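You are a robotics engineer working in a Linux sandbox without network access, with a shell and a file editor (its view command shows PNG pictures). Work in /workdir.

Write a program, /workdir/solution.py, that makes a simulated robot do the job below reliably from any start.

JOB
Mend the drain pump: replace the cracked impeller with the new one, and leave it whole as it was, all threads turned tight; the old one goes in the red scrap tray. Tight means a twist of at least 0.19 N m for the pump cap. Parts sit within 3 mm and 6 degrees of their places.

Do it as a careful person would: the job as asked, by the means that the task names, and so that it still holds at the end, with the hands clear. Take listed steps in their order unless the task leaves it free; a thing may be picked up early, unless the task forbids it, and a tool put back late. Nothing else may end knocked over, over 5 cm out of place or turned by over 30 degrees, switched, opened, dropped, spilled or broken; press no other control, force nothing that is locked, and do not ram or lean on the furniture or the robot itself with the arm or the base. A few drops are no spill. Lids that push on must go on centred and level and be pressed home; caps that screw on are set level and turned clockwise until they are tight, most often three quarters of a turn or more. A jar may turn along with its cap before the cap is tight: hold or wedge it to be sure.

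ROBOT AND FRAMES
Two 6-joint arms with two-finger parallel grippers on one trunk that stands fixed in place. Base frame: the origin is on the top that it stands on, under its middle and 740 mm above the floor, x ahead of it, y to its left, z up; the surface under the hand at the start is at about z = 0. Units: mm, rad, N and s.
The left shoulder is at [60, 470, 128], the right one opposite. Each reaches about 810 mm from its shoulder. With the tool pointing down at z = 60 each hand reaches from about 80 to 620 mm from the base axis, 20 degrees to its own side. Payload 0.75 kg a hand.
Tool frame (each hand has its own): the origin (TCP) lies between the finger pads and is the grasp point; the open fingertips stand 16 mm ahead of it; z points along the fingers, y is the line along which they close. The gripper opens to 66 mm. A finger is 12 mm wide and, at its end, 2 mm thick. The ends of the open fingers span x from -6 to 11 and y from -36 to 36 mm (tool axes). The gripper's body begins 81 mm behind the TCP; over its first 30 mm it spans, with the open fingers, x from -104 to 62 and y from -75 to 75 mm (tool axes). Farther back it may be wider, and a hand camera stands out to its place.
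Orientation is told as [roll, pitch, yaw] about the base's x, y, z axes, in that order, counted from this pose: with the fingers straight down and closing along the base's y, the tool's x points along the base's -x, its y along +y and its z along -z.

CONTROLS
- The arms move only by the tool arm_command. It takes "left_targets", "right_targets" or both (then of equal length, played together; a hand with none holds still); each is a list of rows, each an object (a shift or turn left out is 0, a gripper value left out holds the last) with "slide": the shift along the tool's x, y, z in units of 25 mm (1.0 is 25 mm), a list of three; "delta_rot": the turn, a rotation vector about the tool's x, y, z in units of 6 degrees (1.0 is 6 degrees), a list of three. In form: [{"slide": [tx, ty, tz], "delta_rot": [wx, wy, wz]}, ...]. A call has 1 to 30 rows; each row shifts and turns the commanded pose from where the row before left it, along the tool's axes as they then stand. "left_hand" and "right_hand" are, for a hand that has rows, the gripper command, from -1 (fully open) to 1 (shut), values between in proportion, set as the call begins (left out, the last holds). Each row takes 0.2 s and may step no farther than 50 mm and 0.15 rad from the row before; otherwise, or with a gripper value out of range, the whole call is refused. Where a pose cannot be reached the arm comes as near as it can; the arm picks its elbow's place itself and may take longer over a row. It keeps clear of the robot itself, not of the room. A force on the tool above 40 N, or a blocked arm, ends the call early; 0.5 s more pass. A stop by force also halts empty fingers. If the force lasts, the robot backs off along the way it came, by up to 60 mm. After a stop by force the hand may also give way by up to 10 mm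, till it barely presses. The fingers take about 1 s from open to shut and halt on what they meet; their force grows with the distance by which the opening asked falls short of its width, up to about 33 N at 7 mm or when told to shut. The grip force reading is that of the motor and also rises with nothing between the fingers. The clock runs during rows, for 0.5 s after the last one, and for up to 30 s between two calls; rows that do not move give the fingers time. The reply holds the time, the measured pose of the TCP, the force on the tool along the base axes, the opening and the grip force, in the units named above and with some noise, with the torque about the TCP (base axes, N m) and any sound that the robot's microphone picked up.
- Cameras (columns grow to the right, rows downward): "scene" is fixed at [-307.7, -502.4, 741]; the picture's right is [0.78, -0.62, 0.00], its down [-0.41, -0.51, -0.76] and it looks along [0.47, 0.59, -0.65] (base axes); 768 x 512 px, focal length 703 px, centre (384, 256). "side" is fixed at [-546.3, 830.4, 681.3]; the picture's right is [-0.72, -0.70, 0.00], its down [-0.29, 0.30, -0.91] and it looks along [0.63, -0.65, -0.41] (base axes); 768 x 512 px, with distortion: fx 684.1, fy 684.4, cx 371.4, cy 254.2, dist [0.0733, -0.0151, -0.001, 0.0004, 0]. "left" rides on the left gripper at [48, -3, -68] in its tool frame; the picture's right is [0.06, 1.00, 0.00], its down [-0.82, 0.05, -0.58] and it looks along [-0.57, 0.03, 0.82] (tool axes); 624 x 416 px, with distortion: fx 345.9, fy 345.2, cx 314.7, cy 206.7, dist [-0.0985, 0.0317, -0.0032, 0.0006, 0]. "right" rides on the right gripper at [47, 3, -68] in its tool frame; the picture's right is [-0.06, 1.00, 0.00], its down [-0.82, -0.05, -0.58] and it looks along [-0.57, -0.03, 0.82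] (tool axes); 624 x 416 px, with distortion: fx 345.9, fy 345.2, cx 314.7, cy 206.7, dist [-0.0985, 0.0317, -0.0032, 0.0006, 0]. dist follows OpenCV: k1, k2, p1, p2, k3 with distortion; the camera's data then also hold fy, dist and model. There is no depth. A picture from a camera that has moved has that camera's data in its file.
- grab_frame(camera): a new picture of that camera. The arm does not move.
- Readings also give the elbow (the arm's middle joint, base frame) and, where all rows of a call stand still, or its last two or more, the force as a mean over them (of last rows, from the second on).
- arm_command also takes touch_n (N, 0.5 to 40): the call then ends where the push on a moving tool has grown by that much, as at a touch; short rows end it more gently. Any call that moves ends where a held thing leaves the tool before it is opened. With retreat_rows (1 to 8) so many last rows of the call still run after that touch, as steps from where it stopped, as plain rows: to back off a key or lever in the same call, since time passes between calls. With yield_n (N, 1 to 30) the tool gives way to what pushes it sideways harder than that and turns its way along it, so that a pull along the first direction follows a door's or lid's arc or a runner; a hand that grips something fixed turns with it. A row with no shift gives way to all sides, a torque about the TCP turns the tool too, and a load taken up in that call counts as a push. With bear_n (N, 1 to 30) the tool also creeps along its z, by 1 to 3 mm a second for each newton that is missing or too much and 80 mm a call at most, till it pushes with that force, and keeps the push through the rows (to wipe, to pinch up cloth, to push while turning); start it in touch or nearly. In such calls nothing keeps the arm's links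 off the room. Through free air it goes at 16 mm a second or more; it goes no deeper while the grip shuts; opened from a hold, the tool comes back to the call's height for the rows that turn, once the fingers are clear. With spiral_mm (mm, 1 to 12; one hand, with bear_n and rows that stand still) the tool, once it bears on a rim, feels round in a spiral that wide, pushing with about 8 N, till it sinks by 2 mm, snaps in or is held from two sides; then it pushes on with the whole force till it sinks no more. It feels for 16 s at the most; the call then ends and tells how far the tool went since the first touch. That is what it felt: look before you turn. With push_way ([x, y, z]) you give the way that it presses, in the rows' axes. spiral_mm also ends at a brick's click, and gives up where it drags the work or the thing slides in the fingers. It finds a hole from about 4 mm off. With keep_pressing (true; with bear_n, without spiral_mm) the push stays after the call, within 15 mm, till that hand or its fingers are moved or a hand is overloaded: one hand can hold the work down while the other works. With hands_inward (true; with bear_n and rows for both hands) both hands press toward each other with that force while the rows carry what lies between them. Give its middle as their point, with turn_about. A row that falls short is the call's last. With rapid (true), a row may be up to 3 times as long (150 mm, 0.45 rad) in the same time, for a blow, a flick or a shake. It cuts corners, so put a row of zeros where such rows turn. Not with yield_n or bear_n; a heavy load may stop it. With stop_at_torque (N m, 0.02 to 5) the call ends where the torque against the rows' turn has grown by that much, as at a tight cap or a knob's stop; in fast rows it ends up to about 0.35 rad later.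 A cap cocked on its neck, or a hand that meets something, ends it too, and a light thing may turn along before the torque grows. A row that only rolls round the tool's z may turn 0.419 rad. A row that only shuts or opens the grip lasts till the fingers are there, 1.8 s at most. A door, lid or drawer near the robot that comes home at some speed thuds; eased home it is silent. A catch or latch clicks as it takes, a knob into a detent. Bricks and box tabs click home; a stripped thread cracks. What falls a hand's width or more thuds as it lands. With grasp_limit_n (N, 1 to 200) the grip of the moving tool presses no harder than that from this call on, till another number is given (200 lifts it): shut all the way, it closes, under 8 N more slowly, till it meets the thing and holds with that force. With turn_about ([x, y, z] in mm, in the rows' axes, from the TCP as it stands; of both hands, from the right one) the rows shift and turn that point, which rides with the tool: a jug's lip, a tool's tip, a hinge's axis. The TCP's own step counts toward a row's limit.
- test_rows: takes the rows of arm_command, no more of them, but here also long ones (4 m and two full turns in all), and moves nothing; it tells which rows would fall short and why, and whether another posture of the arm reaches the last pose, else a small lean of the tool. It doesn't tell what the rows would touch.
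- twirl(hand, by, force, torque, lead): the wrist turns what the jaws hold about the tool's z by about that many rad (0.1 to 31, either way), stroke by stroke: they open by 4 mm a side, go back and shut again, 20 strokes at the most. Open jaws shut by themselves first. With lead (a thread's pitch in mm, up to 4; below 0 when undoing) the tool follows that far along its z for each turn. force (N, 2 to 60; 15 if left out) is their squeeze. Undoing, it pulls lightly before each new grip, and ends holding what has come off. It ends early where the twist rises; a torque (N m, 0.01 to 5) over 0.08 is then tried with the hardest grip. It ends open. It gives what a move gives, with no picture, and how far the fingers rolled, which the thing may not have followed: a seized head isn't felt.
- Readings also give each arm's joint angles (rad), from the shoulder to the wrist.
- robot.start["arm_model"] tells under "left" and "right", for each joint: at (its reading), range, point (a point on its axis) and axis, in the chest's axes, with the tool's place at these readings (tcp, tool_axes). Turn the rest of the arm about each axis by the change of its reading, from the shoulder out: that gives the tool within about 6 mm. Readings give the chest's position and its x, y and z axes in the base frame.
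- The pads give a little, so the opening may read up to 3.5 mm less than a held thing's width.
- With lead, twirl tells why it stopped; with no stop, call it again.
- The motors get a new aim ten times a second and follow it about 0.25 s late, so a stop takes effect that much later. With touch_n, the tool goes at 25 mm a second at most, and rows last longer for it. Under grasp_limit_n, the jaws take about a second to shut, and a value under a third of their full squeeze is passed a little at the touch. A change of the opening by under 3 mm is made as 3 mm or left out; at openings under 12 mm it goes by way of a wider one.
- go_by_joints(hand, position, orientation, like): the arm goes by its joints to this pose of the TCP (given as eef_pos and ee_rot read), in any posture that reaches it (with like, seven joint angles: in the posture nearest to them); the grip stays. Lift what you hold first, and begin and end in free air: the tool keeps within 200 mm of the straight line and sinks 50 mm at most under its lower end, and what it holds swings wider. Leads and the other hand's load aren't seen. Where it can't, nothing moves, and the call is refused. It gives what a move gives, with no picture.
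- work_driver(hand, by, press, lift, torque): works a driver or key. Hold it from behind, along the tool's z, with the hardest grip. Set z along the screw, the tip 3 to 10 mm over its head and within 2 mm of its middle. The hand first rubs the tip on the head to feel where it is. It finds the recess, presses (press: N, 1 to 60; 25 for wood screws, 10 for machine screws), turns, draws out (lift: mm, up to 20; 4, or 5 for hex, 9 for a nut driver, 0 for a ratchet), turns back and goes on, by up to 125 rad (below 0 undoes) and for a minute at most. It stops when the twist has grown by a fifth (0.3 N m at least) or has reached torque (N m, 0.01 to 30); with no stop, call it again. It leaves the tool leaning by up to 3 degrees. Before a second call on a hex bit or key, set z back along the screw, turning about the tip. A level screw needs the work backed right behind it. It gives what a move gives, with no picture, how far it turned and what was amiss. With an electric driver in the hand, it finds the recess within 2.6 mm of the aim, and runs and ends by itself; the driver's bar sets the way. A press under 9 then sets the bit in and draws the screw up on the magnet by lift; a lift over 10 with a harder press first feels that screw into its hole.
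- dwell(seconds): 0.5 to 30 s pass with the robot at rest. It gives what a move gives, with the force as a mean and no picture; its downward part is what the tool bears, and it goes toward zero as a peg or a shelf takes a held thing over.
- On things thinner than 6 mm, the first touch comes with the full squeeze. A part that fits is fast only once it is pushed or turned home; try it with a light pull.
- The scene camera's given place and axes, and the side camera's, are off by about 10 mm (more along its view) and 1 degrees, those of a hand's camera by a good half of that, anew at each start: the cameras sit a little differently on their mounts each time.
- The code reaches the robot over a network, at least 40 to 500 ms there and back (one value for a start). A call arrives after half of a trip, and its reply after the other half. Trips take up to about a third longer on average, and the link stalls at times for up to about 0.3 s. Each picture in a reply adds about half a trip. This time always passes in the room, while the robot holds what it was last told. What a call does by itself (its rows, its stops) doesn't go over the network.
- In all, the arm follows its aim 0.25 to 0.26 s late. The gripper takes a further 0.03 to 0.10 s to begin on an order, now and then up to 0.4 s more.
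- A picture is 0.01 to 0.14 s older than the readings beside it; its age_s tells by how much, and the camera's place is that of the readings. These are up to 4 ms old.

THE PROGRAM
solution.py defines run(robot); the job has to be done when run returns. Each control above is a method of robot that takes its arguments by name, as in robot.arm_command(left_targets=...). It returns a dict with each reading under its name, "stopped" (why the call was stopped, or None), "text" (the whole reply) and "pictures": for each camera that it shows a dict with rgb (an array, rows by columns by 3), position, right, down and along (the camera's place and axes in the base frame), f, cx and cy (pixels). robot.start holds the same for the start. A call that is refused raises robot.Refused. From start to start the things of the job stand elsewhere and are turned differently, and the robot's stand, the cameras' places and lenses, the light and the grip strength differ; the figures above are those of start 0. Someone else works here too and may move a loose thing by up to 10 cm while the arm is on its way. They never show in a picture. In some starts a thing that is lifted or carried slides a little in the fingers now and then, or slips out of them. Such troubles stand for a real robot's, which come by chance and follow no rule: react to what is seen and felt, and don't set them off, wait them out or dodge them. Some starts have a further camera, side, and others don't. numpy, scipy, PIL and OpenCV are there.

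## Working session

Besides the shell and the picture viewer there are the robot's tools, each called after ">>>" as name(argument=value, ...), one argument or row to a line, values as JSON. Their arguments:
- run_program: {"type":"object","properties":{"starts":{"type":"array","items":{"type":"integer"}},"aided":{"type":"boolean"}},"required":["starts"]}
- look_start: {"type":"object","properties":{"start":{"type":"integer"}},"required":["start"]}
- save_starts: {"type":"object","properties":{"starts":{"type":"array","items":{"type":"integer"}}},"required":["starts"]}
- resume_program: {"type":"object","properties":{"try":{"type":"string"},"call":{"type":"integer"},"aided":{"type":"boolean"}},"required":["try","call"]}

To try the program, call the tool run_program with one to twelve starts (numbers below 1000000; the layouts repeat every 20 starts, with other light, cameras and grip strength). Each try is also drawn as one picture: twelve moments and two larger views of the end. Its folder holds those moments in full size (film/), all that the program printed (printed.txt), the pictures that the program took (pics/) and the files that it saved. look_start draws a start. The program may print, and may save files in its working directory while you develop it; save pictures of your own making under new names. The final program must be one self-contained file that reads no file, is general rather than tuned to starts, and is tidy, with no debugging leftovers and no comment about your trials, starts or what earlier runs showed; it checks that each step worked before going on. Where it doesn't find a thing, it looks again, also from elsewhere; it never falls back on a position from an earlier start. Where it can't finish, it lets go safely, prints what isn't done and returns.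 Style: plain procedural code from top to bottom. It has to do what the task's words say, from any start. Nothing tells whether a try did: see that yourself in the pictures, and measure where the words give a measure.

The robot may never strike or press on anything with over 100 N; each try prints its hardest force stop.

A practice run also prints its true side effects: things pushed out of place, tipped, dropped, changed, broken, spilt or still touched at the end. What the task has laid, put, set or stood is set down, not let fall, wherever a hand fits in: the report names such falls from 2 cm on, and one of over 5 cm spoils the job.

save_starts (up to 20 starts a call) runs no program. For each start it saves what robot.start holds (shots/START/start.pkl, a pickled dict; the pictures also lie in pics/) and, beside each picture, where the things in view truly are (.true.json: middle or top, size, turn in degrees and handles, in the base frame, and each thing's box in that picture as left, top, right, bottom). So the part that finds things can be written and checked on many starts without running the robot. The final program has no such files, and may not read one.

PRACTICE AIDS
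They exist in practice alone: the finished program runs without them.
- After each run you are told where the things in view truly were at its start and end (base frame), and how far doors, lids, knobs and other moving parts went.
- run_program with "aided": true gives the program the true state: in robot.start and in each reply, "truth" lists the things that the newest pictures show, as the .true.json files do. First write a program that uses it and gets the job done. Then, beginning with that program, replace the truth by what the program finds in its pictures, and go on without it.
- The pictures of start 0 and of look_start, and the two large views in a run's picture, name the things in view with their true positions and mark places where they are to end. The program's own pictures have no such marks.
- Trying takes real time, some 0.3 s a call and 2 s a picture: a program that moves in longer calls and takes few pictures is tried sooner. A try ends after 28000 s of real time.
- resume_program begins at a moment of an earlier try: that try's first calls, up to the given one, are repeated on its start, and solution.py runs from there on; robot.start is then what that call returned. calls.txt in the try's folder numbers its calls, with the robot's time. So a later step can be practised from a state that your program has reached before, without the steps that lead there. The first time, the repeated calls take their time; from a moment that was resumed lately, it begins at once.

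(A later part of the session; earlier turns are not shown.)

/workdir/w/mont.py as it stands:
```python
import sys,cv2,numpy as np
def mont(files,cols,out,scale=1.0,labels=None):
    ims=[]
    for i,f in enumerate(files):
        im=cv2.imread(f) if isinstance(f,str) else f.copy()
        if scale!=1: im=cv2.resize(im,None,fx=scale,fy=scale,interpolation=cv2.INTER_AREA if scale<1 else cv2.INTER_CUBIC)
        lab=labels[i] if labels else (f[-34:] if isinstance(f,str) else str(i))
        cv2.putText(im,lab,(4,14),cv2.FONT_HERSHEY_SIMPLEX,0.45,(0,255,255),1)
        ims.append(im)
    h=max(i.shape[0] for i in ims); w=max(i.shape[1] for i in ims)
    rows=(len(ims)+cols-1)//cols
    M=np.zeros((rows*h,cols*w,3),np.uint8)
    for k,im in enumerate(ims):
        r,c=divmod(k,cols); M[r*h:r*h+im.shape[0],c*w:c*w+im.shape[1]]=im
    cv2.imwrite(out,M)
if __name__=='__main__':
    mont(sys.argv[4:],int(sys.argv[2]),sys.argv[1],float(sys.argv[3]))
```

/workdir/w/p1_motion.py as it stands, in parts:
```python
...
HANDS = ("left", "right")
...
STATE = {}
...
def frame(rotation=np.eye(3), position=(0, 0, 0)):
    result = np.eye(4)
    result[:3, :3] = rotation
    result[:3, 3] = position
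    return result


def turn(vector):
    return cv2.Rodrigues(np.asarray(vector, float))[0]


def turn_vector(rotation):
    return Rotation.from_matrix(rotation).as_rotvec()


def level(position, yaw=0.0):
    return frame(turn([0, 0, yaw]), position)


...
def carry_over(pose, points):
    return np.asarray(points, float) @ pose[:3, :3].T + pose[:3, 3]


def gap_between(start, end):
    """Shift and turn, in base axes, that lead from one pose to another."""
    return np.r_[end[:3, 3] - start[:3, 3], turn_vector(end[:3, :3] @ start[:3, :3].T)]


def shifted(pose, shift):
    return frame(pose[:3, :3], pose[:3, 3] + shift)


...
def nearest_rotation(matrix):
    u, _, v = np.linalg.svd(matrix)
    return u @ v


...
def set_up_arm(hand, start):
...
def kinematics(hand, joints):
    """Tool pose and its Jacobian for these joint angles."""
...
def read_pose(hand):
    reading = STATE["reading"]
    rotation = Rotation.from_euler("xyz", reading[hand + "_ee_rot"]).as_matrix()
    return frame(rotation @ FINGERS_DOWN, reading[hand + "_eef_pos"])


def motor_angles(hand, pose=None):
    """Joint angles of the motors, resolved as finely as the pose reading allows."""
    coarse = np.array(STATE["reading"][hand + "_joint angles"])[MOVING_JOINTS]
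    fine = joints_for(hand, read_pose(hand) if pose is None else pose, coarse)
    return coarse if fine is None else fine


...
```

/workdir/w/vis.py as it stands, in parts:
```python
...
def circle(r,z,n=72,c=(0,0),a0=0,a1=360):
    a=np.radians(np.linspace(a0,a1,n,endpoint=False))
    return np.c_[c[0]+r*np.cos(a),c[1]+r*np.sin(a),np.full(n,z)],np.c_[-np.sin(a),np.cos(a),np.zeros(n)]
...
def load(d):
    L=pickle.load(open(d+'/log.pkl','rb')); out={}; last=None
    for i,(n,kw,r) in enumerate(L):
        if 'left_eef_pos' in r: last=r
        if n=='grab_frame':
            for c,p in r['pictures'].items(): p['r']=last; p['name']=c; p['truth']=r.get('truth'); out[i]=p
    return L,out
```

View /workdir/w/m1.png

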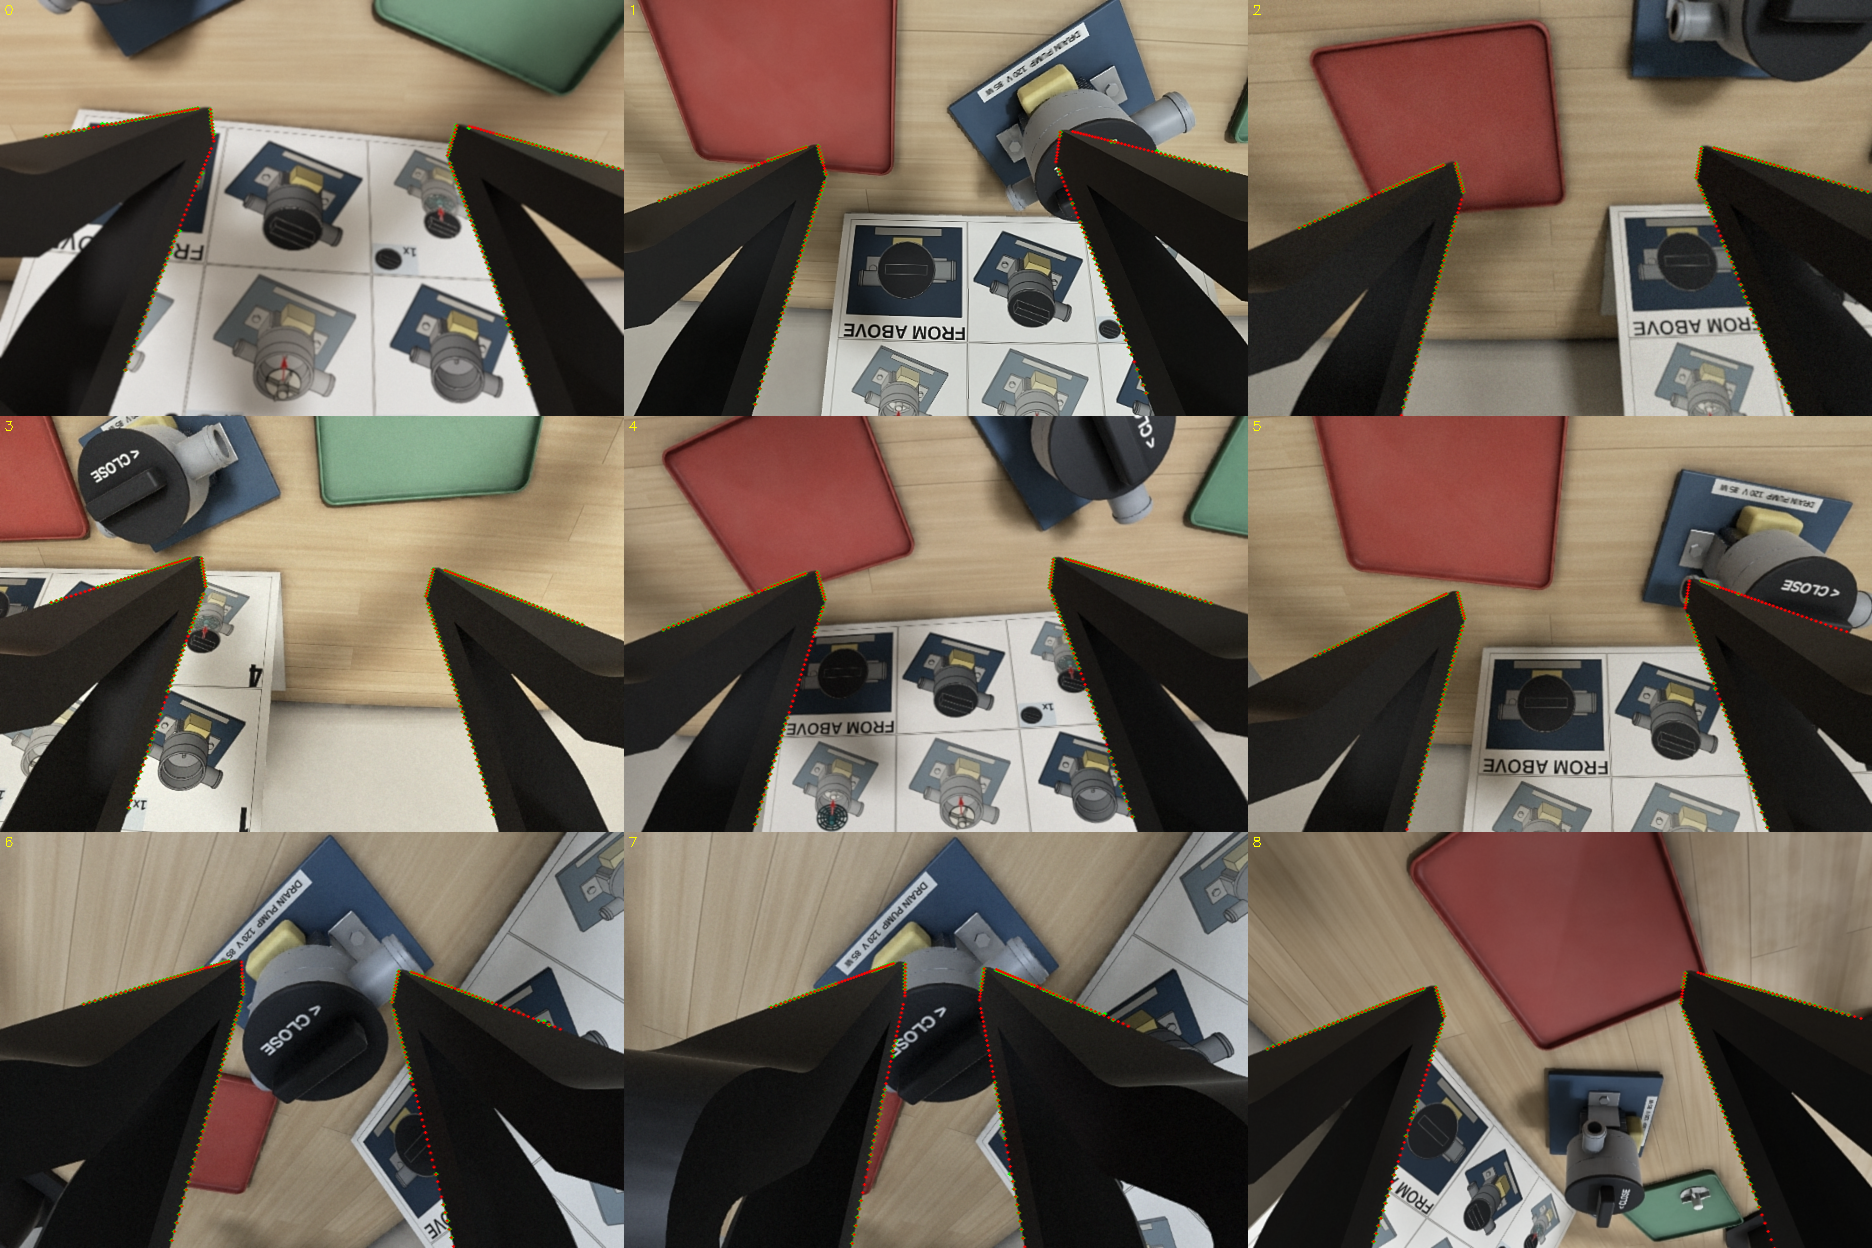

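```bash
cd /workdir; cat > w/p2_vision.py <<'E'


# ---------------------------------------------------------------- pictures

def lens(picture):
    matrix = np.array([[picture["f"], 0, picture["cx"]],
                       [0, picture.get("fy", picture["f"]), picture["cy"]], [0, 0, 1]], float)
    return matrix, np.array(picture.get("dist", np.zeros(5)), float)


def given_pose(picture):
    axes = np.transpose([picture["right"], picture["down"], picture["along"]])
    return frame(nearest_rotation(axes), picture["position"])


def project(view, points):
    """Pixels of points given in the camera's frame; those out of its field land far outside."""
    matrix, (k1, k2, p1, p2, k3) = view["lens"]
    x, y = np.clip(points[..., :2] / np.maximum(points[..., 2:], 1e-3), -1.5, 1.5).T
    r2 = x * x + y * y
    bend = 1 + r2 * (k1 + r2 * (k2 + r2 * k3))
    bent = np.array([x * bend + 2 * p1 * x * y + p2 * (r2 + 2 * x * x),
                     y * bend + p1 * (r2 + 2 * y * y) + 2 * p2 * x * y]).T
    return bent * np.diag(matrix)[:2] + matrix[:2, 2] - 0.5


def sample(layer, pixels):
    return map_coordinates(layer, [pixels[..., 1], pixels[..., 0]], order=1, mode="nearest")


def in_picture(view, pixels):
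    height, width = view["light"].shape
    return np.all((pixels > 2) & (pixels < [width - 3, height - 3]), axis=-1)


def colour_layers(camera, rgb):
    """Contrast layers, with colours and brightness taken relative to the wooden top."""
    rgb = gaussian_filter(rgb.astype(np.float32), (0.6, 0.6, 0)) + 1
    red, green, blue = np.log(rgb[::4, ::4].reshape(-1, 3)).T
    wooden = (green > 4) & (red - blue > 0.2) & (green - blue > 0.12) & (abs(red - green - 0.15) < 0.25)
    if wooden.mean() > 0.1 or camera not in WOOD:
        WOOD[camera] = np.exp(np.median(np.array([red, green, blue])[:, wooden], axis=1))
    red, green, blue = np.moveaxis(rgb / WOOD[camera] * [1.0, 0.87, 0.68], 2, 0)
    total = red + green + blue + 0.25
    light = np.sqrt((red + green + blue) / 2.55)
    return {"light": light, "dark": -light,
            "blue": 3 * (blue - red) / total, "brown": 3 * (red - blue) / total,
            "green": 3 * (green - red) / total, "red": 3 * (red - green) / total}


# ---------------------------------------------------------------- outlines

def ring(radius, low, high, layer, count=60, outward=1):
    """Outline of a disc between two heights; `layer` falls off across it, outward or inward."""
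    angles = np.arange(count) * 2 * np.pi / count
    normals = np.c_[np.cos(angles), np.sin(angles), np.zeros(count)]
    return {"points": radius * normals + [0, 0, high], "normals": outward * normals, "depth": high - low,
            "tangents": np.cross([0, 0, 1], normals), "layer": layer}


def border(x_range, y_range, low, high, layer, spacing=5.0, corner=4.0):
    """Outline of a slab between two heights, without its corners."""
    points, normals = [], []
    for x in np.arange(x_range[0] + corner, x_range[1] - corner + 0.1, spacing):
        points += [(x, y_range[0], high), (x, y_range[1], high)]
        normals += [(0, -1, 0), (0, 1, 0)]
    for y in np.arange(y_range[0] + corner, y_range[1] - corner + 0.1, spacing):
        points += [(x_range[0], y, high), (x_range[1], y, high)]
        normals += [(-1, 0, 0), (1, 0, 0)]
    return {"points": np.array(points, float), "normals": np.array(normals, float), "depth": high - low,
            "tangents": np.cross([0, 0, 1], normals), "layer": layer}


def behind_cylinder(eye, points, radius, low, high):
    """Which points an upright cylinder about the origin hides from the eye."""
    way = eye - points
    rise = np.where(np.abs(way[:, 2]) < 1e-6, 1e-6, way[:, 2])
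    first, last = np.sort(np.clip((np.array([[low], [high]]) - points[:, 2]) / rise, 0, 1), axis=0)
    nearest = -np.sum(points[:, :2] * way[:, :2], axis=1) / np.sum(way[:, :2] ** 2, axis=1)
    spot = points[:, :2] + np.clip(nearest, first, last)[:, None] * way[:, :2]
    return (last > first + 1e-3) & (np.linalg.norm(spot, axis=1) < radius)


def trace(view, pose, outline, bodies, reach):
    """Looks for an outline within `reach` pixels of where a pose in the camera's frame puts it."""
    eye = np.linalg.inv(pose)[:3, 3]
    points = outline["points"].copy()
    points[np.sum((eye - points) * outline["normals"], axis=1) > 0, 2] -= outline["depth"]
    pixels = project(view, carry_over(pose, points))
    along = project(view, carry_over(pose, points + 0.1 * outline["tangents"])) - pixels
    across = along[:, ::-1] * [1, -1] / (np.linalg.norm(along, axis=1)[:, None] + 1e-9)
    outside = project(view, carry_over(pose, points + 0.1 * outline["normals"])) - pixels
    across *= np.sign(np.sum(outside * across, axis=1))[:, None]
    shown = in_picture(view, pixels) & (sample(view["clear"], pixels) > 0.5)
    for body in bodies:
        shown &= ~behind_cylinder(eye, points, *body)
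    points, pixels, across = points[shown], pixels[shown], across[shown]

    steps = np.arange(-reach - 1.5, reach + 1.6, 0.25)
    line = pixels[:, None] + steps[None, :, None] * across[:, None]
    aside = 1.2 * across[:, None, ::-1] * [1, -1]
    profile = sum(sample(view[outline["layer"]], line + k * aside) for k in (-1, 0, 1)) / 3
    drop = profile[:, :-12] - profile[:, 12:]
    best = np.argmax(drop * (1 - 0.3 * (steps[6:-6] / reach) ** 2), axis=1)
    window = np.take_along_axis(profile, best[:, None] + np.arange(13), axis=1)
    height = window[:, 0] - window[:, -1]
    inside = (window - window[:, -1:]).sum(axis=1) / np.maximum(height, 1e-6)
    offset = steps[best] + 0.25 * (inside - 0.5)
    found = (height > LEAST_CONTRAST[outline["layer"]]) & (np.abs(offset) < reach)
    edge = pixels + offset[:, None] * across
    return points[found], edge[found], across[found], len(points)


def nudged(pose, change):
    return pose @ frame(turn(change[3:]), change[:3])


def fit_shape(view, guess, shape, doubt, reaches=(8, 4, 2.5, 2)):
    """Fits a shape's outlines to a picture, from a guess in the camera's frame that is off by about `doubt`.

    Gives the pose, what the picture alone tells of it (an information matrix in the
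    shape's axes) and, for each outline, how many points were matched and how many are in view.
    """
    change, prior = np.zeros(6), np.diag(1 / np.square(doubt))
    for reach in reaches:
        traces = [trace(view, nudged(guess, change), o, shape["bodies"], reach) for o in shape["outlines"]]
        points, edges, across = (np.concatenate([t[k] for t in traces]) for k in range(3))

        def misses(at):
            return np.sum((project(view, carry_over(nudged(guess, at), points)) - edges) * across, axis=1)

        for _ in range(5):
            miss = misses(change)
            slope = np.transpose([misses(change + 1e-4 * e) - miss for e in np.eye(6)]) / 1e-4
            scale = max(0.35, reach / 5)
            weighted = slope.T / (1 + (miss / scale) ** 2) / (4 * scale) ** 2
            change -= np.linalg.solve(weighted @ slope + prior, weighted @ miss + prior @ change)
    close = np.split(np.abs(misses(change)) < 0.9, np.cumsum([len(t[0]) for t in traces])[:-1])
    counts = np.array([(c.sum(), t[3]) for c, t in zip(close, traces)])
    return nudged(guess, change), weighted @ slope, counts


# ---------------------------------------------------------------- hand cameras

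def finger_shape(opening):
    """The straight edges of both fingers, in the tool's frame."""
    points, normals, tangents = [], [], []
    for side in (-1, 1):
        for start, end, normal, count in FINGER_EDGES:
            start, end = (np.add(p, [0, opening / 2, 0]) * [1, side, 1] for p in (start, end))
            points.append(np.linspace(start, end, count + 2)[1:-1])
            normals.append(np.tile(normal, (count, 1)))
            tangents.append(np.tile((end - start) / np.linalg.norm(end - start), (count, 1)))
    outline = {"points": np.vstack(points), "normals": np.vstack(normals), "tangents": np.vstack(tangents),
               "depth": 0, "layer": "dark"}
    return {"outlines": [outline], "bodies": []}


def clear_of_fingers(view, mount, opening):
    """A mask of the pixels that the fingers leave free."""
    covered = np.zeros(view["light"].shape, np.uint8)
    tip, inner, outer = ([np.add(p, [0, opening / 2, 0]) for p in edge[:2]] for edge in FINGER_EDGES)
    for side in (-1, 1):
        rim = np.vstack([np.linspace(outer[1], outer[0], 8), np.linspace(*tip, 2), np.linspace(*inner, 8)])
        pixels = project(view, carry_over(np.linalg.inv(mount), rim * [1, side, 1]))
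        first = pixels[0] + 30 * (pixels[0] - pixels[1])
        last = pixels[-1] + 30 * (pixels[-1] - pixels[-2])
        corner = [first[0], last[1]]
        cv2.fillPoly(covered, [np.vstack([first, pixels, last, corner]).astype(np.int32)], 1)
    return 1.0 - cv2.dilate(covered, np.ones((9, 9), np.uint8))
E
cat > w/p0_const.py <<'E'

WOOD = {}
LEAST_CONTRAST = {"light": 0.06, "dark": 0.06, "blue": 0.2, "brown": 0.15, "green": 0.15, "red": 0.15}
FINGER_EDGES = [((8.75, -0.1, 16.0), (-1.06, -0.1, 16.07), (0, 0, 1), 10),
                ((-1.06, -0.1, 16.07), (-22.1, 5.72, -42.0), (-1, 0, 0), 40),
                ((8.75, 2.03, 16.0), (16.42, 18.41, -22.0), (1, 0, 0), 40)]
E
cat > w/off.py <<'E'
import sys,pickle; sys.path.insert(0,'w')
for f in ('p1_motion','p0_const','p2_vision'): exec(compile(open(f'w/{f}.py').read(),f,'exec'))
from mont import mont
from scipy.optimize import least_squares
np.set_printoptions(precision=2, suppress=True, linewidth=220)
inv=np.linalg.inv
D=np.array([1,1,1,57.3,57.3,57.3])
def mk(camera,p,mount=None,opening=66):
    v=colour_layers(camera,p['rgb']); v['lens']=lens(p); v['rgb']=p['rgb']; v['clear']=np.ones(v['light'].shape)
    if mount is not None: v['clear']=clear_of_fingers(v,mount,opening)
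    return v
def loadlog(d):
    L=pickle.load(open(d+'/log.pkl','rb')); out={}; last=None
    for i,(n,kw,r) in enumerate(L):
        if 'left_eef_pos' in r: last=r
        if n=='grab_frame':
            for c,p in r['pictures'].items(): p['r']=last; p['name']=c; p['truth']=r.get('truth'); out[i]=p
    return L,out
def drawfit(v,pose,shape,s=1,gamma=0.7,im=None):
    if im is None:
        im=(255*(v['rgb'][...,::-1]/255)**gamma).astype(np.uint8); im[v['clear']<0.5,0]=90
        im=cv2.resize(im,None,fx=s,fy=s,interpolation=cv2.INTER_CUBIC)
    for o in shape['outlines']:
        P,E,A,n=trace(v,pose,o,shape['bodies'],2.0); U=project(v,carry_over(pose,P))
        eye=inv(pose)[:3,3]; Q=o['points'].copy(); Q[((eye-Q)*o['normals']).sum(1)>0,2]-=o['depth']
        for u in project(v,carry_over(pose,Q)): cv2.circle(im,tuple(int(x) for x in ((u+.5)*s-.5)*16),12,(0,0,255),-1,cv2.LINE_AA,4)
        for u,e,a in zip(U,E,A): cv2.circle(im,tuple(int(x) for x in ((e+.5)*s-.5)*16),18,(0,255,0) if abs((u-e)@a)<0.9 else (0,200,255),-1,cv2.LINE_AA,4)
    return im
def rpose(r,h): STATE['reading']=r; return read_pose(h)
def local_gap(a,b): m=inv(a)@b; return np.r_[m[:3,3],turn_vector(m[:3,:3])]
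def truth(r,name):
    for o in r.get('truth') or []:
        if o['name']==name: return o
def calib_mount(h,p,r):
    M=inv(rpose(r,h))@given_pose(p); v=mk(h,p)
    pose,_,c=fit_shape(v,inv(M),finger_shape(r[h+'_opening']),[5.5]*3+[0.008]*3,(45,30,15,8,4,2,2))
    return inv(pose),c
E
cat > w/a9.py <<'E'
exec(open('w/off.py').read())
L,pics=loadlog('runs/012_start1'); st=L[0][2]
mount={}
for h,ids in (('left',(53,94,96,3)),('right',(143,158,160))):
    for i in ids:
        m,c=calib_mount(h,pics[i],pics[i]['r']); print(h,i,m[:3,3],np.degrees(turn_vector(m[:3,:3])),c); mount.setdefault(h,m)
t=truth(st,'drain pump'); P0=level(t['centre'][:2]+[0],np.radians(t['yaw']))
shape={'outlines':[border((-80,80),(-65,65),0,8,'blue'),ring(42,108,112,'dark')],'bodies':[(40,40,107)]}
ims=[]; out={}
for i,p in pics.items():
    h=p['name']; v=mk(h,p,mount[h],p['r'][h+'_opening']); C=rpose(p['r'],h)@mount[h]
    pose,info,c=fit_shape(v,inv(C)@P0,shape,[10,10,10,.05,.05,.05],(25,16,8,4,2.5,2))
    Tt=P0@inv(pose)@inv(mount[h]); out[i]=pose
    print(i,h,gap_between(rpose(p['r'],h),Tt)*D,c.ravel(),np.sqrt(np.diag(inv(info+1e-6*np.eye(6))))*D)
    ims.append(drawfit(v,pose,shape))
pickle.dump((mount,out),open('w/fit12.pkl','wb'))
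mont([ims[k] for k in (0,2,4,11,12,13,14,16,22,23,31,33)],3,'w/m1.png')
E
python3 w/a9.py
```

```text
left 53 [ 43.4   -4.57 -64.86] [-28.71 -26.19  83.37] [[173 174]]
left 94 [ 43.4   -4.51 -64.84] [-28.67 -26.22  83.38] [[173 173]]
left 96 [ 43.38  -4.52 -64.91] [-28.66 -26.19  83.39] [[172 174]]
left 3 [ 43.4   -4.59 -64.88] [-28.71 -26.18  83.36] [[163 174]]
right 143 [ 47.32   3.73 -66.  ] [-26.73 -28.73  90.36] [[175 175]]
right 158 [ 47.31   3.67 -66.04] [-26.74 -28.68  90.37] [[166 175]]
right 160 [ 47.4    3.62 -65.99] [-26.84 -28.72  90.36] [[172 175]]
3 left [-0.38 -2.84  1.16  0.05 -1.6  -4.96] [59 80 57 60] [0.24 0.24 0.47 0.17 0.19 0.23]
5 left [-0.51 -2.63  1.21  0.02 -1.57 -4.81] [55 58 57 60] [0.24 0.26 0.47 0.18 0.19 0.25]
7 left [ 0.01 -2.34  1.29 -0.11 -1.47 -4.94] [58 60 21 24] [0.25 0.25 0.65 0.38 0.42 0.23]
9 left [-0.41 -2.78  1.13  0.09 -1.55 -4.84] [58 78 57 60] [0.24 0.24 0.47 0.17 0.19 0.23]
15 left [-0.5  -2.93  0.3   0.09 -1.74 -5.09] [41 58 56 60] [0.21 0.22 0.31 0.14 0.15 0.29]
21 left [-0.44 -2.76  0.98  0.2  -1.52 -5.31] [54 78 55 60] [0.24 0.23 0.34 0.16 0.17 0.22]
27 left [-0.49 -3.33  0.26  0.09 -1.7  -5.15] [41 57 56 60] [0.21 0.21 0.3  0.14 0.15 0.29]
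31 left [-0.69 -2.81  0.37  0.07 -1.91 -4.97] [42 55 52 57] [0.23 0.2  0.31 0.14 0.16 0.28]
37 left [-0.6  -3.03  0.34  0.1  -1.77 -5.15] [40 58 55 60] [0.21 0.22 0.31 0.15 0.15 0.3 ]
43 left [-0.72 -3.3   1.16  0.11 -1.74 -4.94] [52 65 57 60] [0.25 0.24 0.43 0.16 0.18 0.29]
48 left [-0.54 -3.2   0.68  0.08 -1.75 -5.17] [41 58 55 60] [0.21 0.22 0.31 0.14 0.15 0.29]
53 left [-1.56 -1.66  2.03  0.58 -1.47 -5.53] [82 85 45 55] [0.29 0.31 0.33 0.19 0.17 0.27]
59 left [-0.76 -5.03  0.86  0.31 -1.71 -4.96] [48 73 55 60] [0.25 0.21 0.38 0.15 0.17 0.23]
65 left [ 0.38 -2.68  0.73  0.72 -1.36 -4.9 ] [57 77 57 60] [0.22 0.2  0.33 0.15 0.15 0.22]
70 left [ 0.79 -3.67 -0.02  0.33 -0.74 -3.79] [18 31 37 46] [1.02 0.79 0.37 0.53 0.58 1.04]
76 left [-0.39 -3.61  0.2   0.09 -2.13 -1.1 ] [ 6 16 40 44] [2.76 0.51 0.37 0.3  1.64 1.8 ]
82 left [ 0.01 -4.91  0.37  1.17 -1.59 -4.06] [21 31 44 46] [0.4  0.34 0.28 0.22 0.25 0.31]
88 left [ 1.89 -4.5   0.77  0.81 -0.43 -1.97] [11 28 42 46] [0.39 2.3  0.4  1.39 0.24 1.52]
90 left [ 1.7  -4.35  0.56  0.87 -0.74 -2.74] [ 9 30 40 48] [1.24 1.29 0.37 0.79 0.7  1.97]
94 left [-6.07  9.4   5.96  1.38 -1.64 -4.63] [86 87 42 42] [1.16 0.84 0.88 0.3  0.36 0.56]
96 left [-14.76  -7.59  -3.43   0.34   0.16   0.13] [23 88  0  0] [103.4  134.7   68.26  13.13  13.95  15.78]
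98 left [-19.51  -7.9   -2.31   0.92  -2.26   0.08] [18 59  0  0] [ 68.42 121.49  82.17  19.12  12.59  19.56]
101 right [-4.78  9.12  3.43  1.94 -2.42  0.72] [58 80 56 60] [0.24 0.27 0.51 0.19 0.18 0.24]
107 right [-4.57  9.03  2.73  2.02 -2.46  0.85] [45 64 57 60] [0.29 0.2  0.31 0.15 0.16 0.27]
113 right [-4.52  8.5   3.78  1.67 -2.34  1.  ] [58 82 56 60] [0.27 0.26 0.4  0.19 0.19 0.25]
118 right [-4.56  8.97  2.35  2.14 -2.28  0.6 ] [42 63 57 60] [0.33 0.28 0.32 0.18 0.18 0.37]
124 right [-5.11  9.33  2.71  2.19 -2.3   0.92] [48 66 43 47] [0.27 0.22 0.37 0.16 0.15 0.26]
130 right [-4.82  9.02  2.5   2.27 -2.12  0.36] [39 62 57 60] [0.32 0.27 0.32 0.16 0.18 0.3 ]
135 right [-4.88  8.92  2.73  2.39 -2.26  0.09] [39 57 55 60] [0.48 0.32 0.48 0.2  0.26 0.36]
140 right [-4.64  9.02  2.51  2.26 -2.1   0.33] [40 63 57 60] [0.31 0.27 0.32 0.17 0.17 0.31]
143 right [-5.17  6.17  5.65  1.28 -1.83  0.91] [41 86 49 60] [0.41 0.37 0.42 0.23 0.27 0.33]
149 right [-2.91  8.4   2.32  1.99 -2.19  0.64] [48 66 56 60] [0.23 0.22 0.35 0.15 0.15 0.25]
155 right [-5.95 10.1   3.73  2.22 -1.76  0.74] [52 80 52 60] [0.27 0.24 0.44 0.17 0.16 0.23]
158 right [-2.72 -0.31 10.92  0.55 -2.02  0.4 ] [61 92 55 60] [1.39 0.41 0.89 0.33 0.54 0.45]
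160 right [-2.16  0.32  4.67  0.54 -1.81  0.95] [72 91  0  0] [2.06 0.31 1.31 0.73 1.64 0.44]
```

View /workdir/w/m1.png

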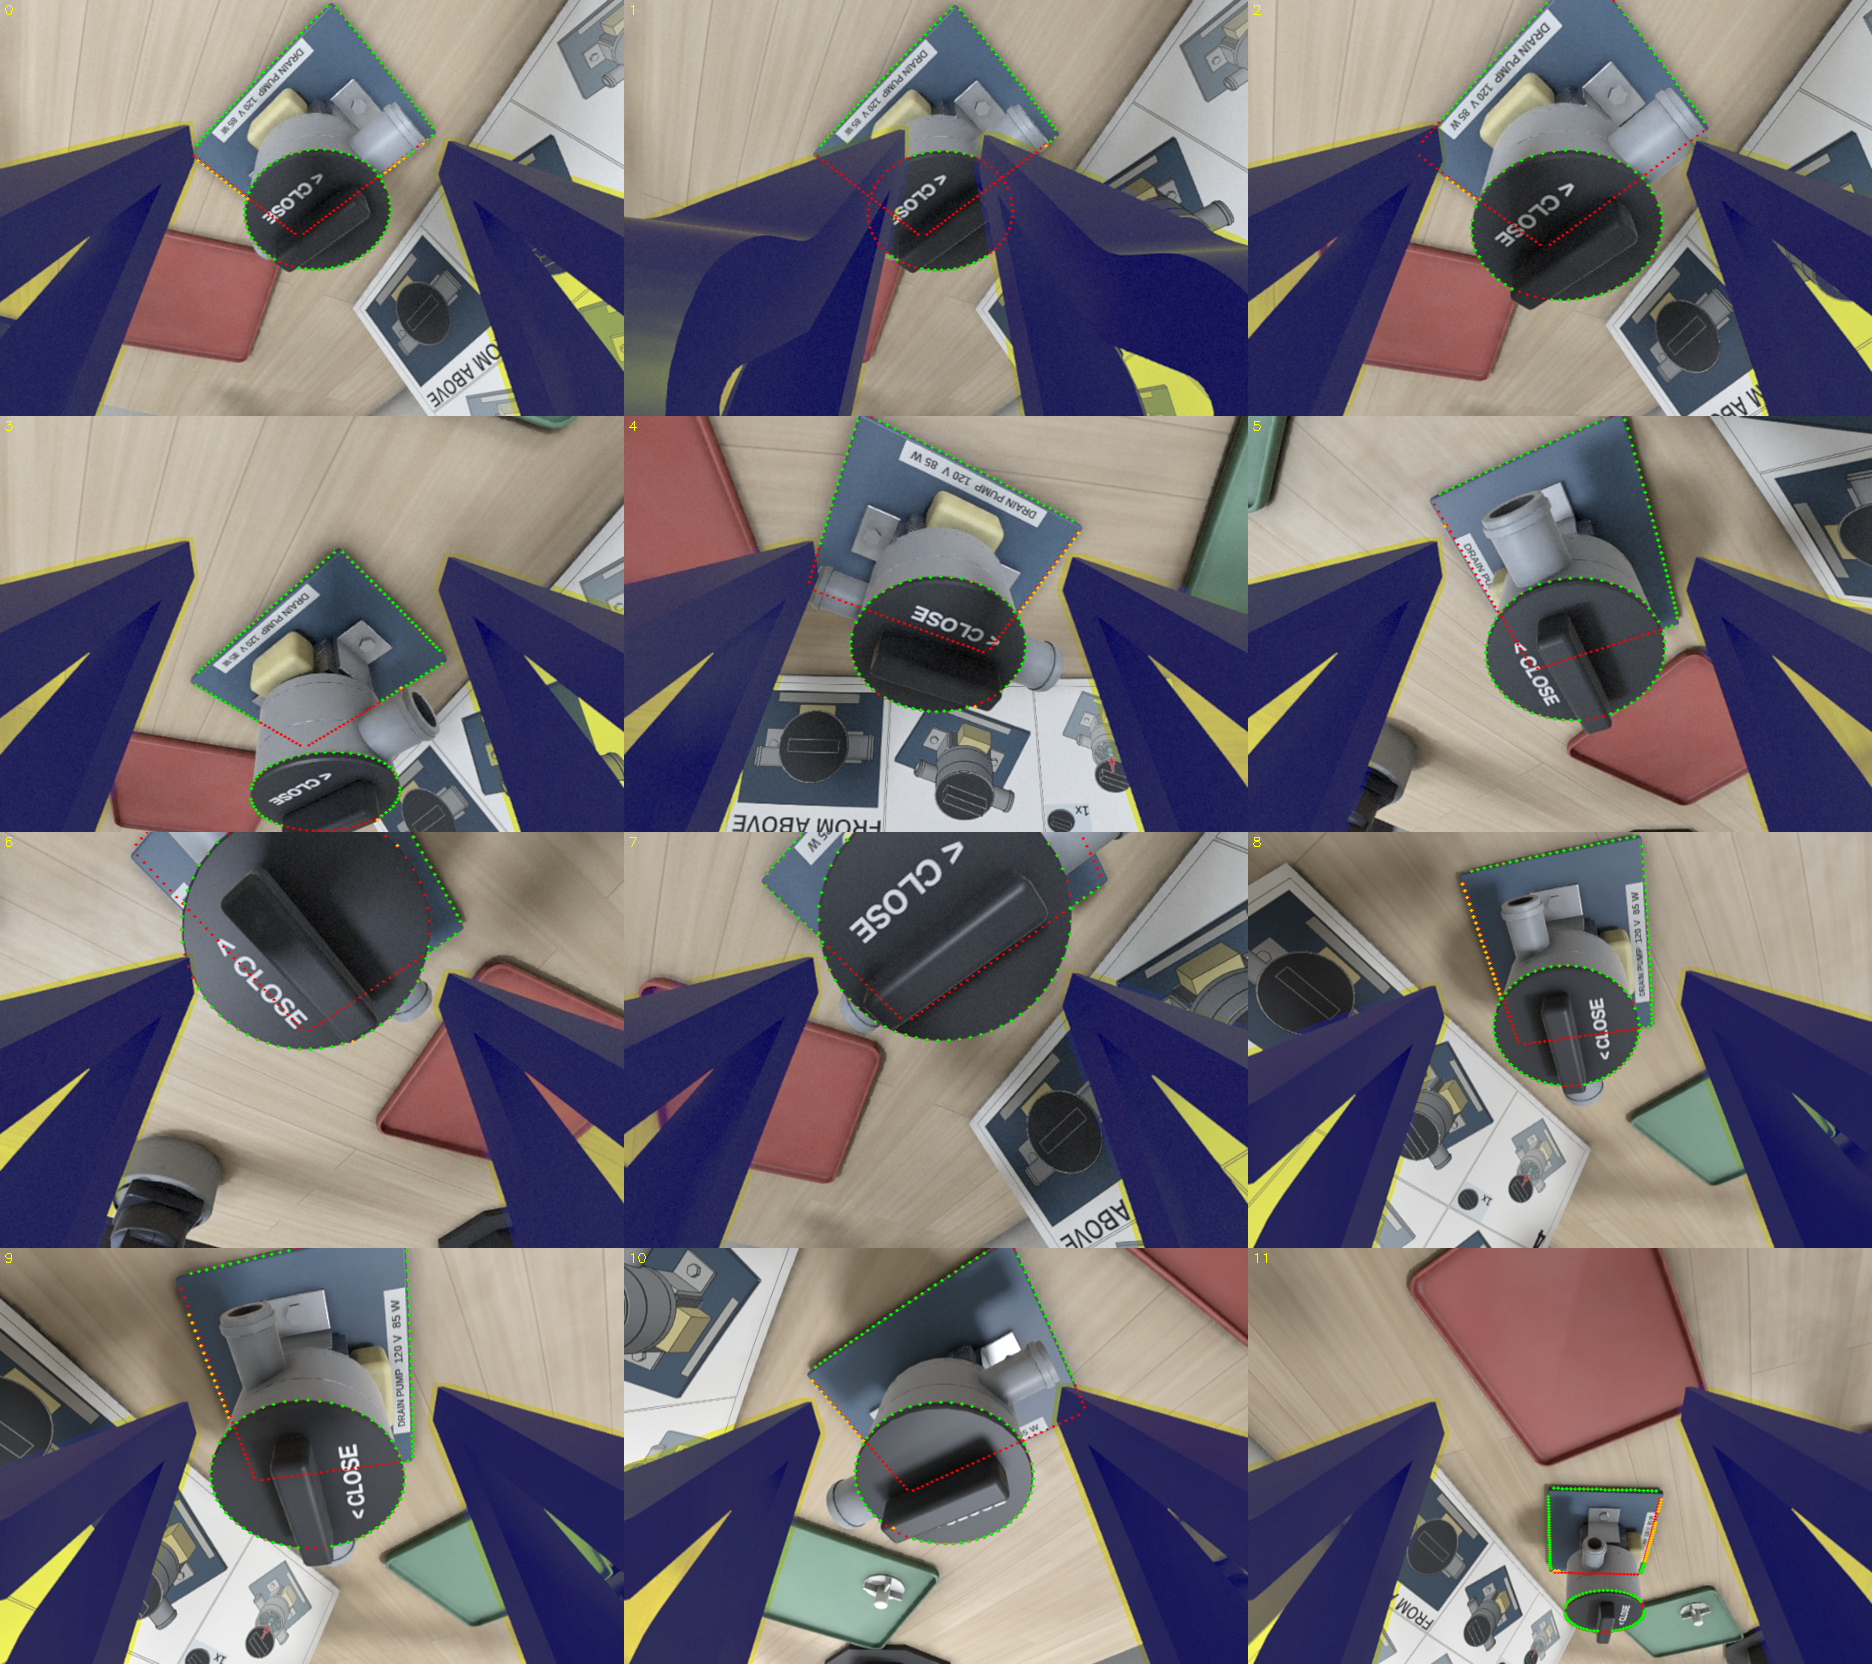

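```bash
cd /workdir; cat > w/a10.py <<'E'
exec(open('w/off.py').read())
L,pics=loadlog('runs/012_start1'); st=L[0][2]
mount,poses=pickle.load(open('w/fit12.pkl','rb'))
STATE['reading']=st
for h in HANDS: set_up_arm(h,st)
ids=[i for i in pics if i not in (96,98,158,160,94)]
V={i:mk(pics[i]['name'],pics[i],mount[pics[i]['name']],pics[i]['r'][pics[i]['name']+'_opening']) for i in ids}
def shape(g):
    b=border((-80,80),(-65,65),0,8,'blue'); P=b['points']; n=b['normals']
    P[n[:,0]==1,0]=g[0]; P[n[:,0]==-1,0]=-g[1]; P[n[:,1]==1,1]=g[2]; P[n[:,1]==-1,1]=-g[3]; P[:,2]=g[4]; b['depth']=g[4]
    return {'outlines':[b,ring(g[5],g[6],g[7],'dark')],'bodies':[(40,40,106)]}
g=np.array([80,80,65,65,6,42,108,112.]); g0=g.copy()
def obs(v,pose,g,reach):
    out=[]
    for k,o in enumerate(shape(g)['outlines']):
        P,E,A,n=trace(v,pose,o,shape(g)['bodies'],reach)
        idx=np.array([np.argmin(np.linalg.norm(o['points'][:,:2]-p[:2],axis=1)) for p in P],int)
        out.append((idx,np.abs(P[:,2]-o['points'][idx,2])>1e-6,E,A))
    return out
def res(v,pose,g,ob):
    r=[]
    for o,(idx,low,E,A) in zip(shape(g)['outlines'],ob):
        P=o['points'][idx].copy(); P[low,2]-=o['depth']; r.append(((project(v,carry_over(pose,P))-E)*A).sum(1))
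    return np.concatenate(r)
sg=np.array([3,3,3,3,3,0.02,3,3.])
for reach in (5,4,3,2.5,2,2):
    O={i:obs(V[i],poses[i],g,reach) for i in ids}
    for rep in range(3):
        n=len(g)+6*len(ids); H=np.zeros((n,n)); b=np.zeros(n); allr=[]
        for k,i in enumerate(ids):
            r=res(V[i],poses[i],g,O[i]); J=[(res(V[i],poses[i],g+1e-4*e,O[i])-r)/1e-4 for e in np.eye(len(g))]+[(res(V[i],nudged(poses[i],1e-5*e),g,O[i])-r)/1e-5 for e in np.eye(6)]
            J=np.array(J).T; w=1/(1+(r/(reach/5))**2); idx=np.r_[np.arange(len(g)),len(g)+6*k+np.arange(6)]
            H[np.ix_(idx,idx)]+=J.T@(J*w[:,None]); b[idx]-=J.T@(w*r); allr.append(r)
        H[np.arange(len(g)),np.arange(len(g))]+=1/sg**2; b[:len(g)]-=(g-g0)/sg**2; H+=1e-3*np.eye(n)
        d=np.linalg.solve(H,b); g=g+d[:len(g)]
        for k,i in enumerate(ids): poses[i]=nudged(poses[i],d[len(g)+6*k:len(g)+6*k+6])
    print(reach,np.median(np.abs(np.concatenate(allr))),g)
print(np.sqrt(np.diag(inv(H)))[:len(g)])
t=truth(st,'drain pump'); P0=level(t['centre'][:2]+[0],np.radians(t['yaw']))
S={}
for i in ids:
    h=pics[i]['name']
    pose,info,c=fit_shape(V[i],poses[i],shape(g),[10,10,10,.05,.05,.05],(3,2.5,2))
    STATE['reading']=pics[i]['r']; S[i]=(h,motor_angles(h),pose,info)
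    print(i,h,gap_between(rpose(pics[i]['r'],h),P0@inv(pose)@inv(mount[h]))*D,c.ravel())
pickle.dump((mount,S,P0,g),open('w/fit12b.pkl','wb'))
E
python3 w/a10.py
```

```text
5 0.1134198269286415 [ 80.42  80.71  65.82  65.75   2.48  42.   102.86 106.33]
4 0.10843196277033566 [ 80.39  80.68  65.84  65.71   2.43  42.   102.69 106.12]
3 0.08560894412989443 [ 80.37  80.67  65.84  65.7    2.53  42.   102.78 106.18]
2.5 0.07770314822842234 [ 80.36  80.68  65.83  65.69   2.61  42.   102.87 106.24]
2 0.0677917651406968 [ 80.33  80.68  65.83  65.68   2.72  42.   102.99 106.33]
2 0.07105955160932642 [ 80.32  80.68  65.82  65.68   2.76  42.   103.02 106.36]
[0.22 0.21 0.25 0.17 0.78 0.02 0.54 0.56]
3 left [-0.43 -3.59 -3.81  0.45 -1.62 -4.98] [78 79 57 60]
5 left [-0.46 -3.49 -3.83  0.48 -1.6  -4.89] [56 56 57 60]
7 left [-0.35 -3.36 -3.73  0.39 -1.6  -4.97] [59 60 21 24]
9 left [-0.43 -3.52 -3.86  0.5  -1.57 -4.88] [76 77 57 60]
15 left [-0.36 -3.42 -4.72  0.54 -1.62 -5.12] [46 56 56 60]
21 left [-0.35 -3.34 -4.35  0.49 -1.65 -5.32] [65 76 55 60]
27 left [-0.34 -3.77 -4.74  0.53 -1.58 -5.19] [47 56 56 60]
31 left [-0.37 -3.29 -4.46  0.58 -1.68 -5.1 ] [52 55 52 57]
37 left [-0.43 -3.49 -4.68  0.55 -1.66 -5.2 ] [47 57 55 60]
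43 left [-0.58 -3.86 -3.75  0.52 -1.7  -5.13] [63 64 57 60]
48 left [-0.36 -3.67 -4.33  0.53 -1.63 -5.23] [46 56 55 60]
53 left [-0.74 -2.78 -4.32  0.52 -1.68 -5.56] [82 85 45 56]
59 left [-0.44 -4.68 -4.61  0.09 -1.64 -5.02] [64 72 54 60]
65 left [-0.39 -2.8  -4.5   0.75 -1.93 -4.91] [75 77 55 60]
70 left [-0.68 -3.83 -5.41  0.52 -1.92 -4.99] [29 31 37 45]
76 left [-0.45 -4.24 -5.31  0.66 -1.91 -4.56] [ 9 14 39 44]
82 left [-0.13 -4.22 -5.21  0.57 -1.66 -5.  ] [24 28 44 46]
88 left [-0.22 -3.91 -5.05  0.27 -2.05 -5.07] [15 25 45 47]
90 left [ 0.15 -3.89 -5.12  0.43 -1.96 -4.63] [25 28 43 49]
101 right [-4.14  8.88 -2.28  2.18 -2.15  0.76] [79 80 56 60]
107 right [-4.07  9.09 -2.77  2.14 -2.11  0.88] [63 65 57 60]
113 right [-3.86  8.76 -2.49  2.09 -2.08  1.  ] [80 83 56 60]
118 right [-3.98  8.96 -3.08  2.16 -2.02  0.9 ] [62 63 57 60]
124 right [-4.7   9.37 -2.59  2.34 -1.96  0.86] [64 65 43 47]
130 right [-4.26  9.03 -2.88  2.09 -2.09  0.95] [61 62 56 60]
135 right [-4.28  8.94 -2.49  2.23 -2.16  0.64] [57 58 55 60]
140 right [-4.09  8.97 -2.9   2.13 -2.08  0.91] [62 63 57 60]
143 right [-4.05  7.89 -2.09  1.84 -2.01  0.96] [83 87 54 60]
149 right [-3.17  8.74 -2.83  1.76 -2.37  0.67] [61 66 56 60]
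155 right [-5.66  9.6  -2.36  2.52 -1.96  0.79] [69 79 52 60]
```

```bash
cd /workdir; cat > w/a11.py <<'E'
exec(open('w/off.py').read())
L,pics=loadlog('runs/012_start1'); st=L[0][2]
mount,S,P0,g=pickle.load(open('w/fit12b.pkl','rb'))
STATE['reading']=st
for h in HANDS: set_up_arm(h,st)
P0=shifted(P0,[0,0,5.2])
for h in HANDS:
  ids=[i for i in S if S[i][0]==h]
  for usem in (0,1):
    def gaps(x):
        out=[]
        for i in ids:
            _,q,pose,info=S[i]
            C=kinematics(h,q+x[:6])[0]@frame(turn(x[12:15]),x[9:12])@mount[h]
            P=P0@level([x[6],x[7],0],x[8])
            out.append(local_gap(pose,inv(C)@P))
        return np.array(out)
    def f(x):
        r=[]
        for i,e in zip(ids,gaps(x)):
            cov=inv(S[i][3]+1e-6*np.eye(6))*0.3+np.diag([0.15]*3+[0.001]*3)**2
            r.append(np.linalg.cholesky(inv(cov)).T@e)
        return np.r_[np.concatenate(r),x[:6]/0.05,x[6:8]/0.5,x[8]/0.01,x[9:12]/(3 if usem else 1e-3),x[12:15]/(0.01 if usem else 1e-5)]
    s=least_squares(f,np.zeros(15),x_scale=np.r_[[0.01]*6,1,1,.01,1,1,1,.01,.01,.01]); x=s.x; sd=np.sqrt(np.diag(inv(s.jac.T@s.jac)))
    print(h,usem,'cost',s.cost,'off',np.degrees(x[:6]),'pump',x[6:9],'mount',x[9:15]*D,'sd',sd[9:15]*D)
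    G=gaps(x); G[:,:3]+=np.cross(G[:,3:],[0,0,100])
    print('rms at cap',np.sqrt((G**2).mean(0))*D)
    if usem:
        for i,e in zip(ids,G): print(i,e*D)
E
python3 w/a11.py
```

```text
left 0 cost 160.12536980521466 off [ 0.88 -0.05  0.02 -1.71 -0.5  -5.  ] pump [-0.92 -0.9  -0.02] mount [ 0. -0. -0.  0.  0.  0.] sd [0. 0. 0. 0. 0. 0.]
rms at cap [0.33 0.32 0.55 0.14 0.11 0.13]
left 1 cost 71.75818679934662 off [ 0.87  0.26  0.52 -1.75 -1.41 -4.62] pump [ 0.1   0.21 -0.01] mount [-0.2  -0.21 -5.33  0.08  0.24  0.18] sd [0.11 0.11 0.63 0.04 0.04 0.56]
rms at cap [0.23 0.28 0.47 0.12 0.09 0.13]
3 [-0.21 -0.42  0.78  0.05 -0.05 -0.  ]
5 [-0.4  -0.43  0.71  0.03 -0.05  0.09]
7 [-0.37 -0.42  0.92  0.05 -0.11  0.01]
9 [-0.43 -0.44  0.65  0.   -0.03  0.1 ]
15 [-0.19 -0.01 -0.2  -0.02 -0.    0.05]
21 [-0.02  0.1   0.06  0.04 -0.03 -0.02]
27 [ 0.19  0.08 -0.22 -0.04  0.   -0.  ]
31 [-0.06  0.16  0.13  0.07 -0.02  0.08]
37 [-0.04 -0.06 -0.15  0.    0.02 -0.03]
43 [ 0.18 -0.52  0.84  0.04  0.   -0.17]
48 [ 0.14  0.05  0.2  -0.01 -0.01 -0.05]
53 [-0.1  -0.23 -0.2   0.08  0.03 -0.07]
59 [ 0.25 -0.25  0.1   0.01  0.05 -0.02]
65 [-0.04  0.15  0.24  0.07 -0.03  0.08]
70 [ 0.34 -0.14 -0.62 -0.05 -0.07 -0.07]
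76 [ 0.34  0.22 -0.47  0.08  0.08  0.36]
82 [ 0.16  0.26 -0.4  -0.01  0.04 -0.08]
88 [-0.04  0.34 -0.27  0.46  0.04 -0.15]
90 [-0.21  0.28 -0.28  0.2   0.32  0.29]
right 0 cost 67.01558074809017 off [ 1.18 -0.58  0.52 -0.92 -2.84 -0.38] pump [-1.61  0.29  0.01] mount [ 0.  0. -0. -0.  0.  0.] sd [0. 0. 0. 0. 0. 0.]
rms at cap [0.27 0.24 0.4  0.05 0.13 0.07]
right 1 cost 42.55549513436851 off [ 1.24 -0.32  0.64 -1.06 -3.11 -0.01] pump [-1.65  0.27  0.01] mount [ 0.45  0.32 -2.87 -0.14 -0.05 -0.  ] sd [0.18 0.21 0.84 0.05 0.05 0.56]
rms at cap [0.27 0.14 0.31 0.05 0.11 0.07]
101 [ 0.14 -0.04  0.64  0.03  0.07 -0.03]
107 [-0.16  0.17 -0.06  0.01  0.01 -0.03]
113 [-0.22 -0.14  0.34  0.01 -0.06  0.04]
118 [-0.04  0.2  -0.42 -0.07 -0.01  0.01]
124 [-0.4  -0.27  0.15 -0.08  0.09 -0.01]
130 [-0.02 -0.07 -0.26  0.02 -0.05  0.07]
135 [ 0.12  0.1   0.26  0.03  0.11 -0.1 ]
140 [-0.04  0.13 -0.22 -0.01 -0.01  0.02]
143 [ 0.49 -0.06  0.26  0.06 -0.32 -0.16]
149 [ 0.38 -0.06 -0.34  0.07  0.08 -0.06]
155 [ 0.39 -0.08 -0.02 -0.08  0.09  0.07]
```

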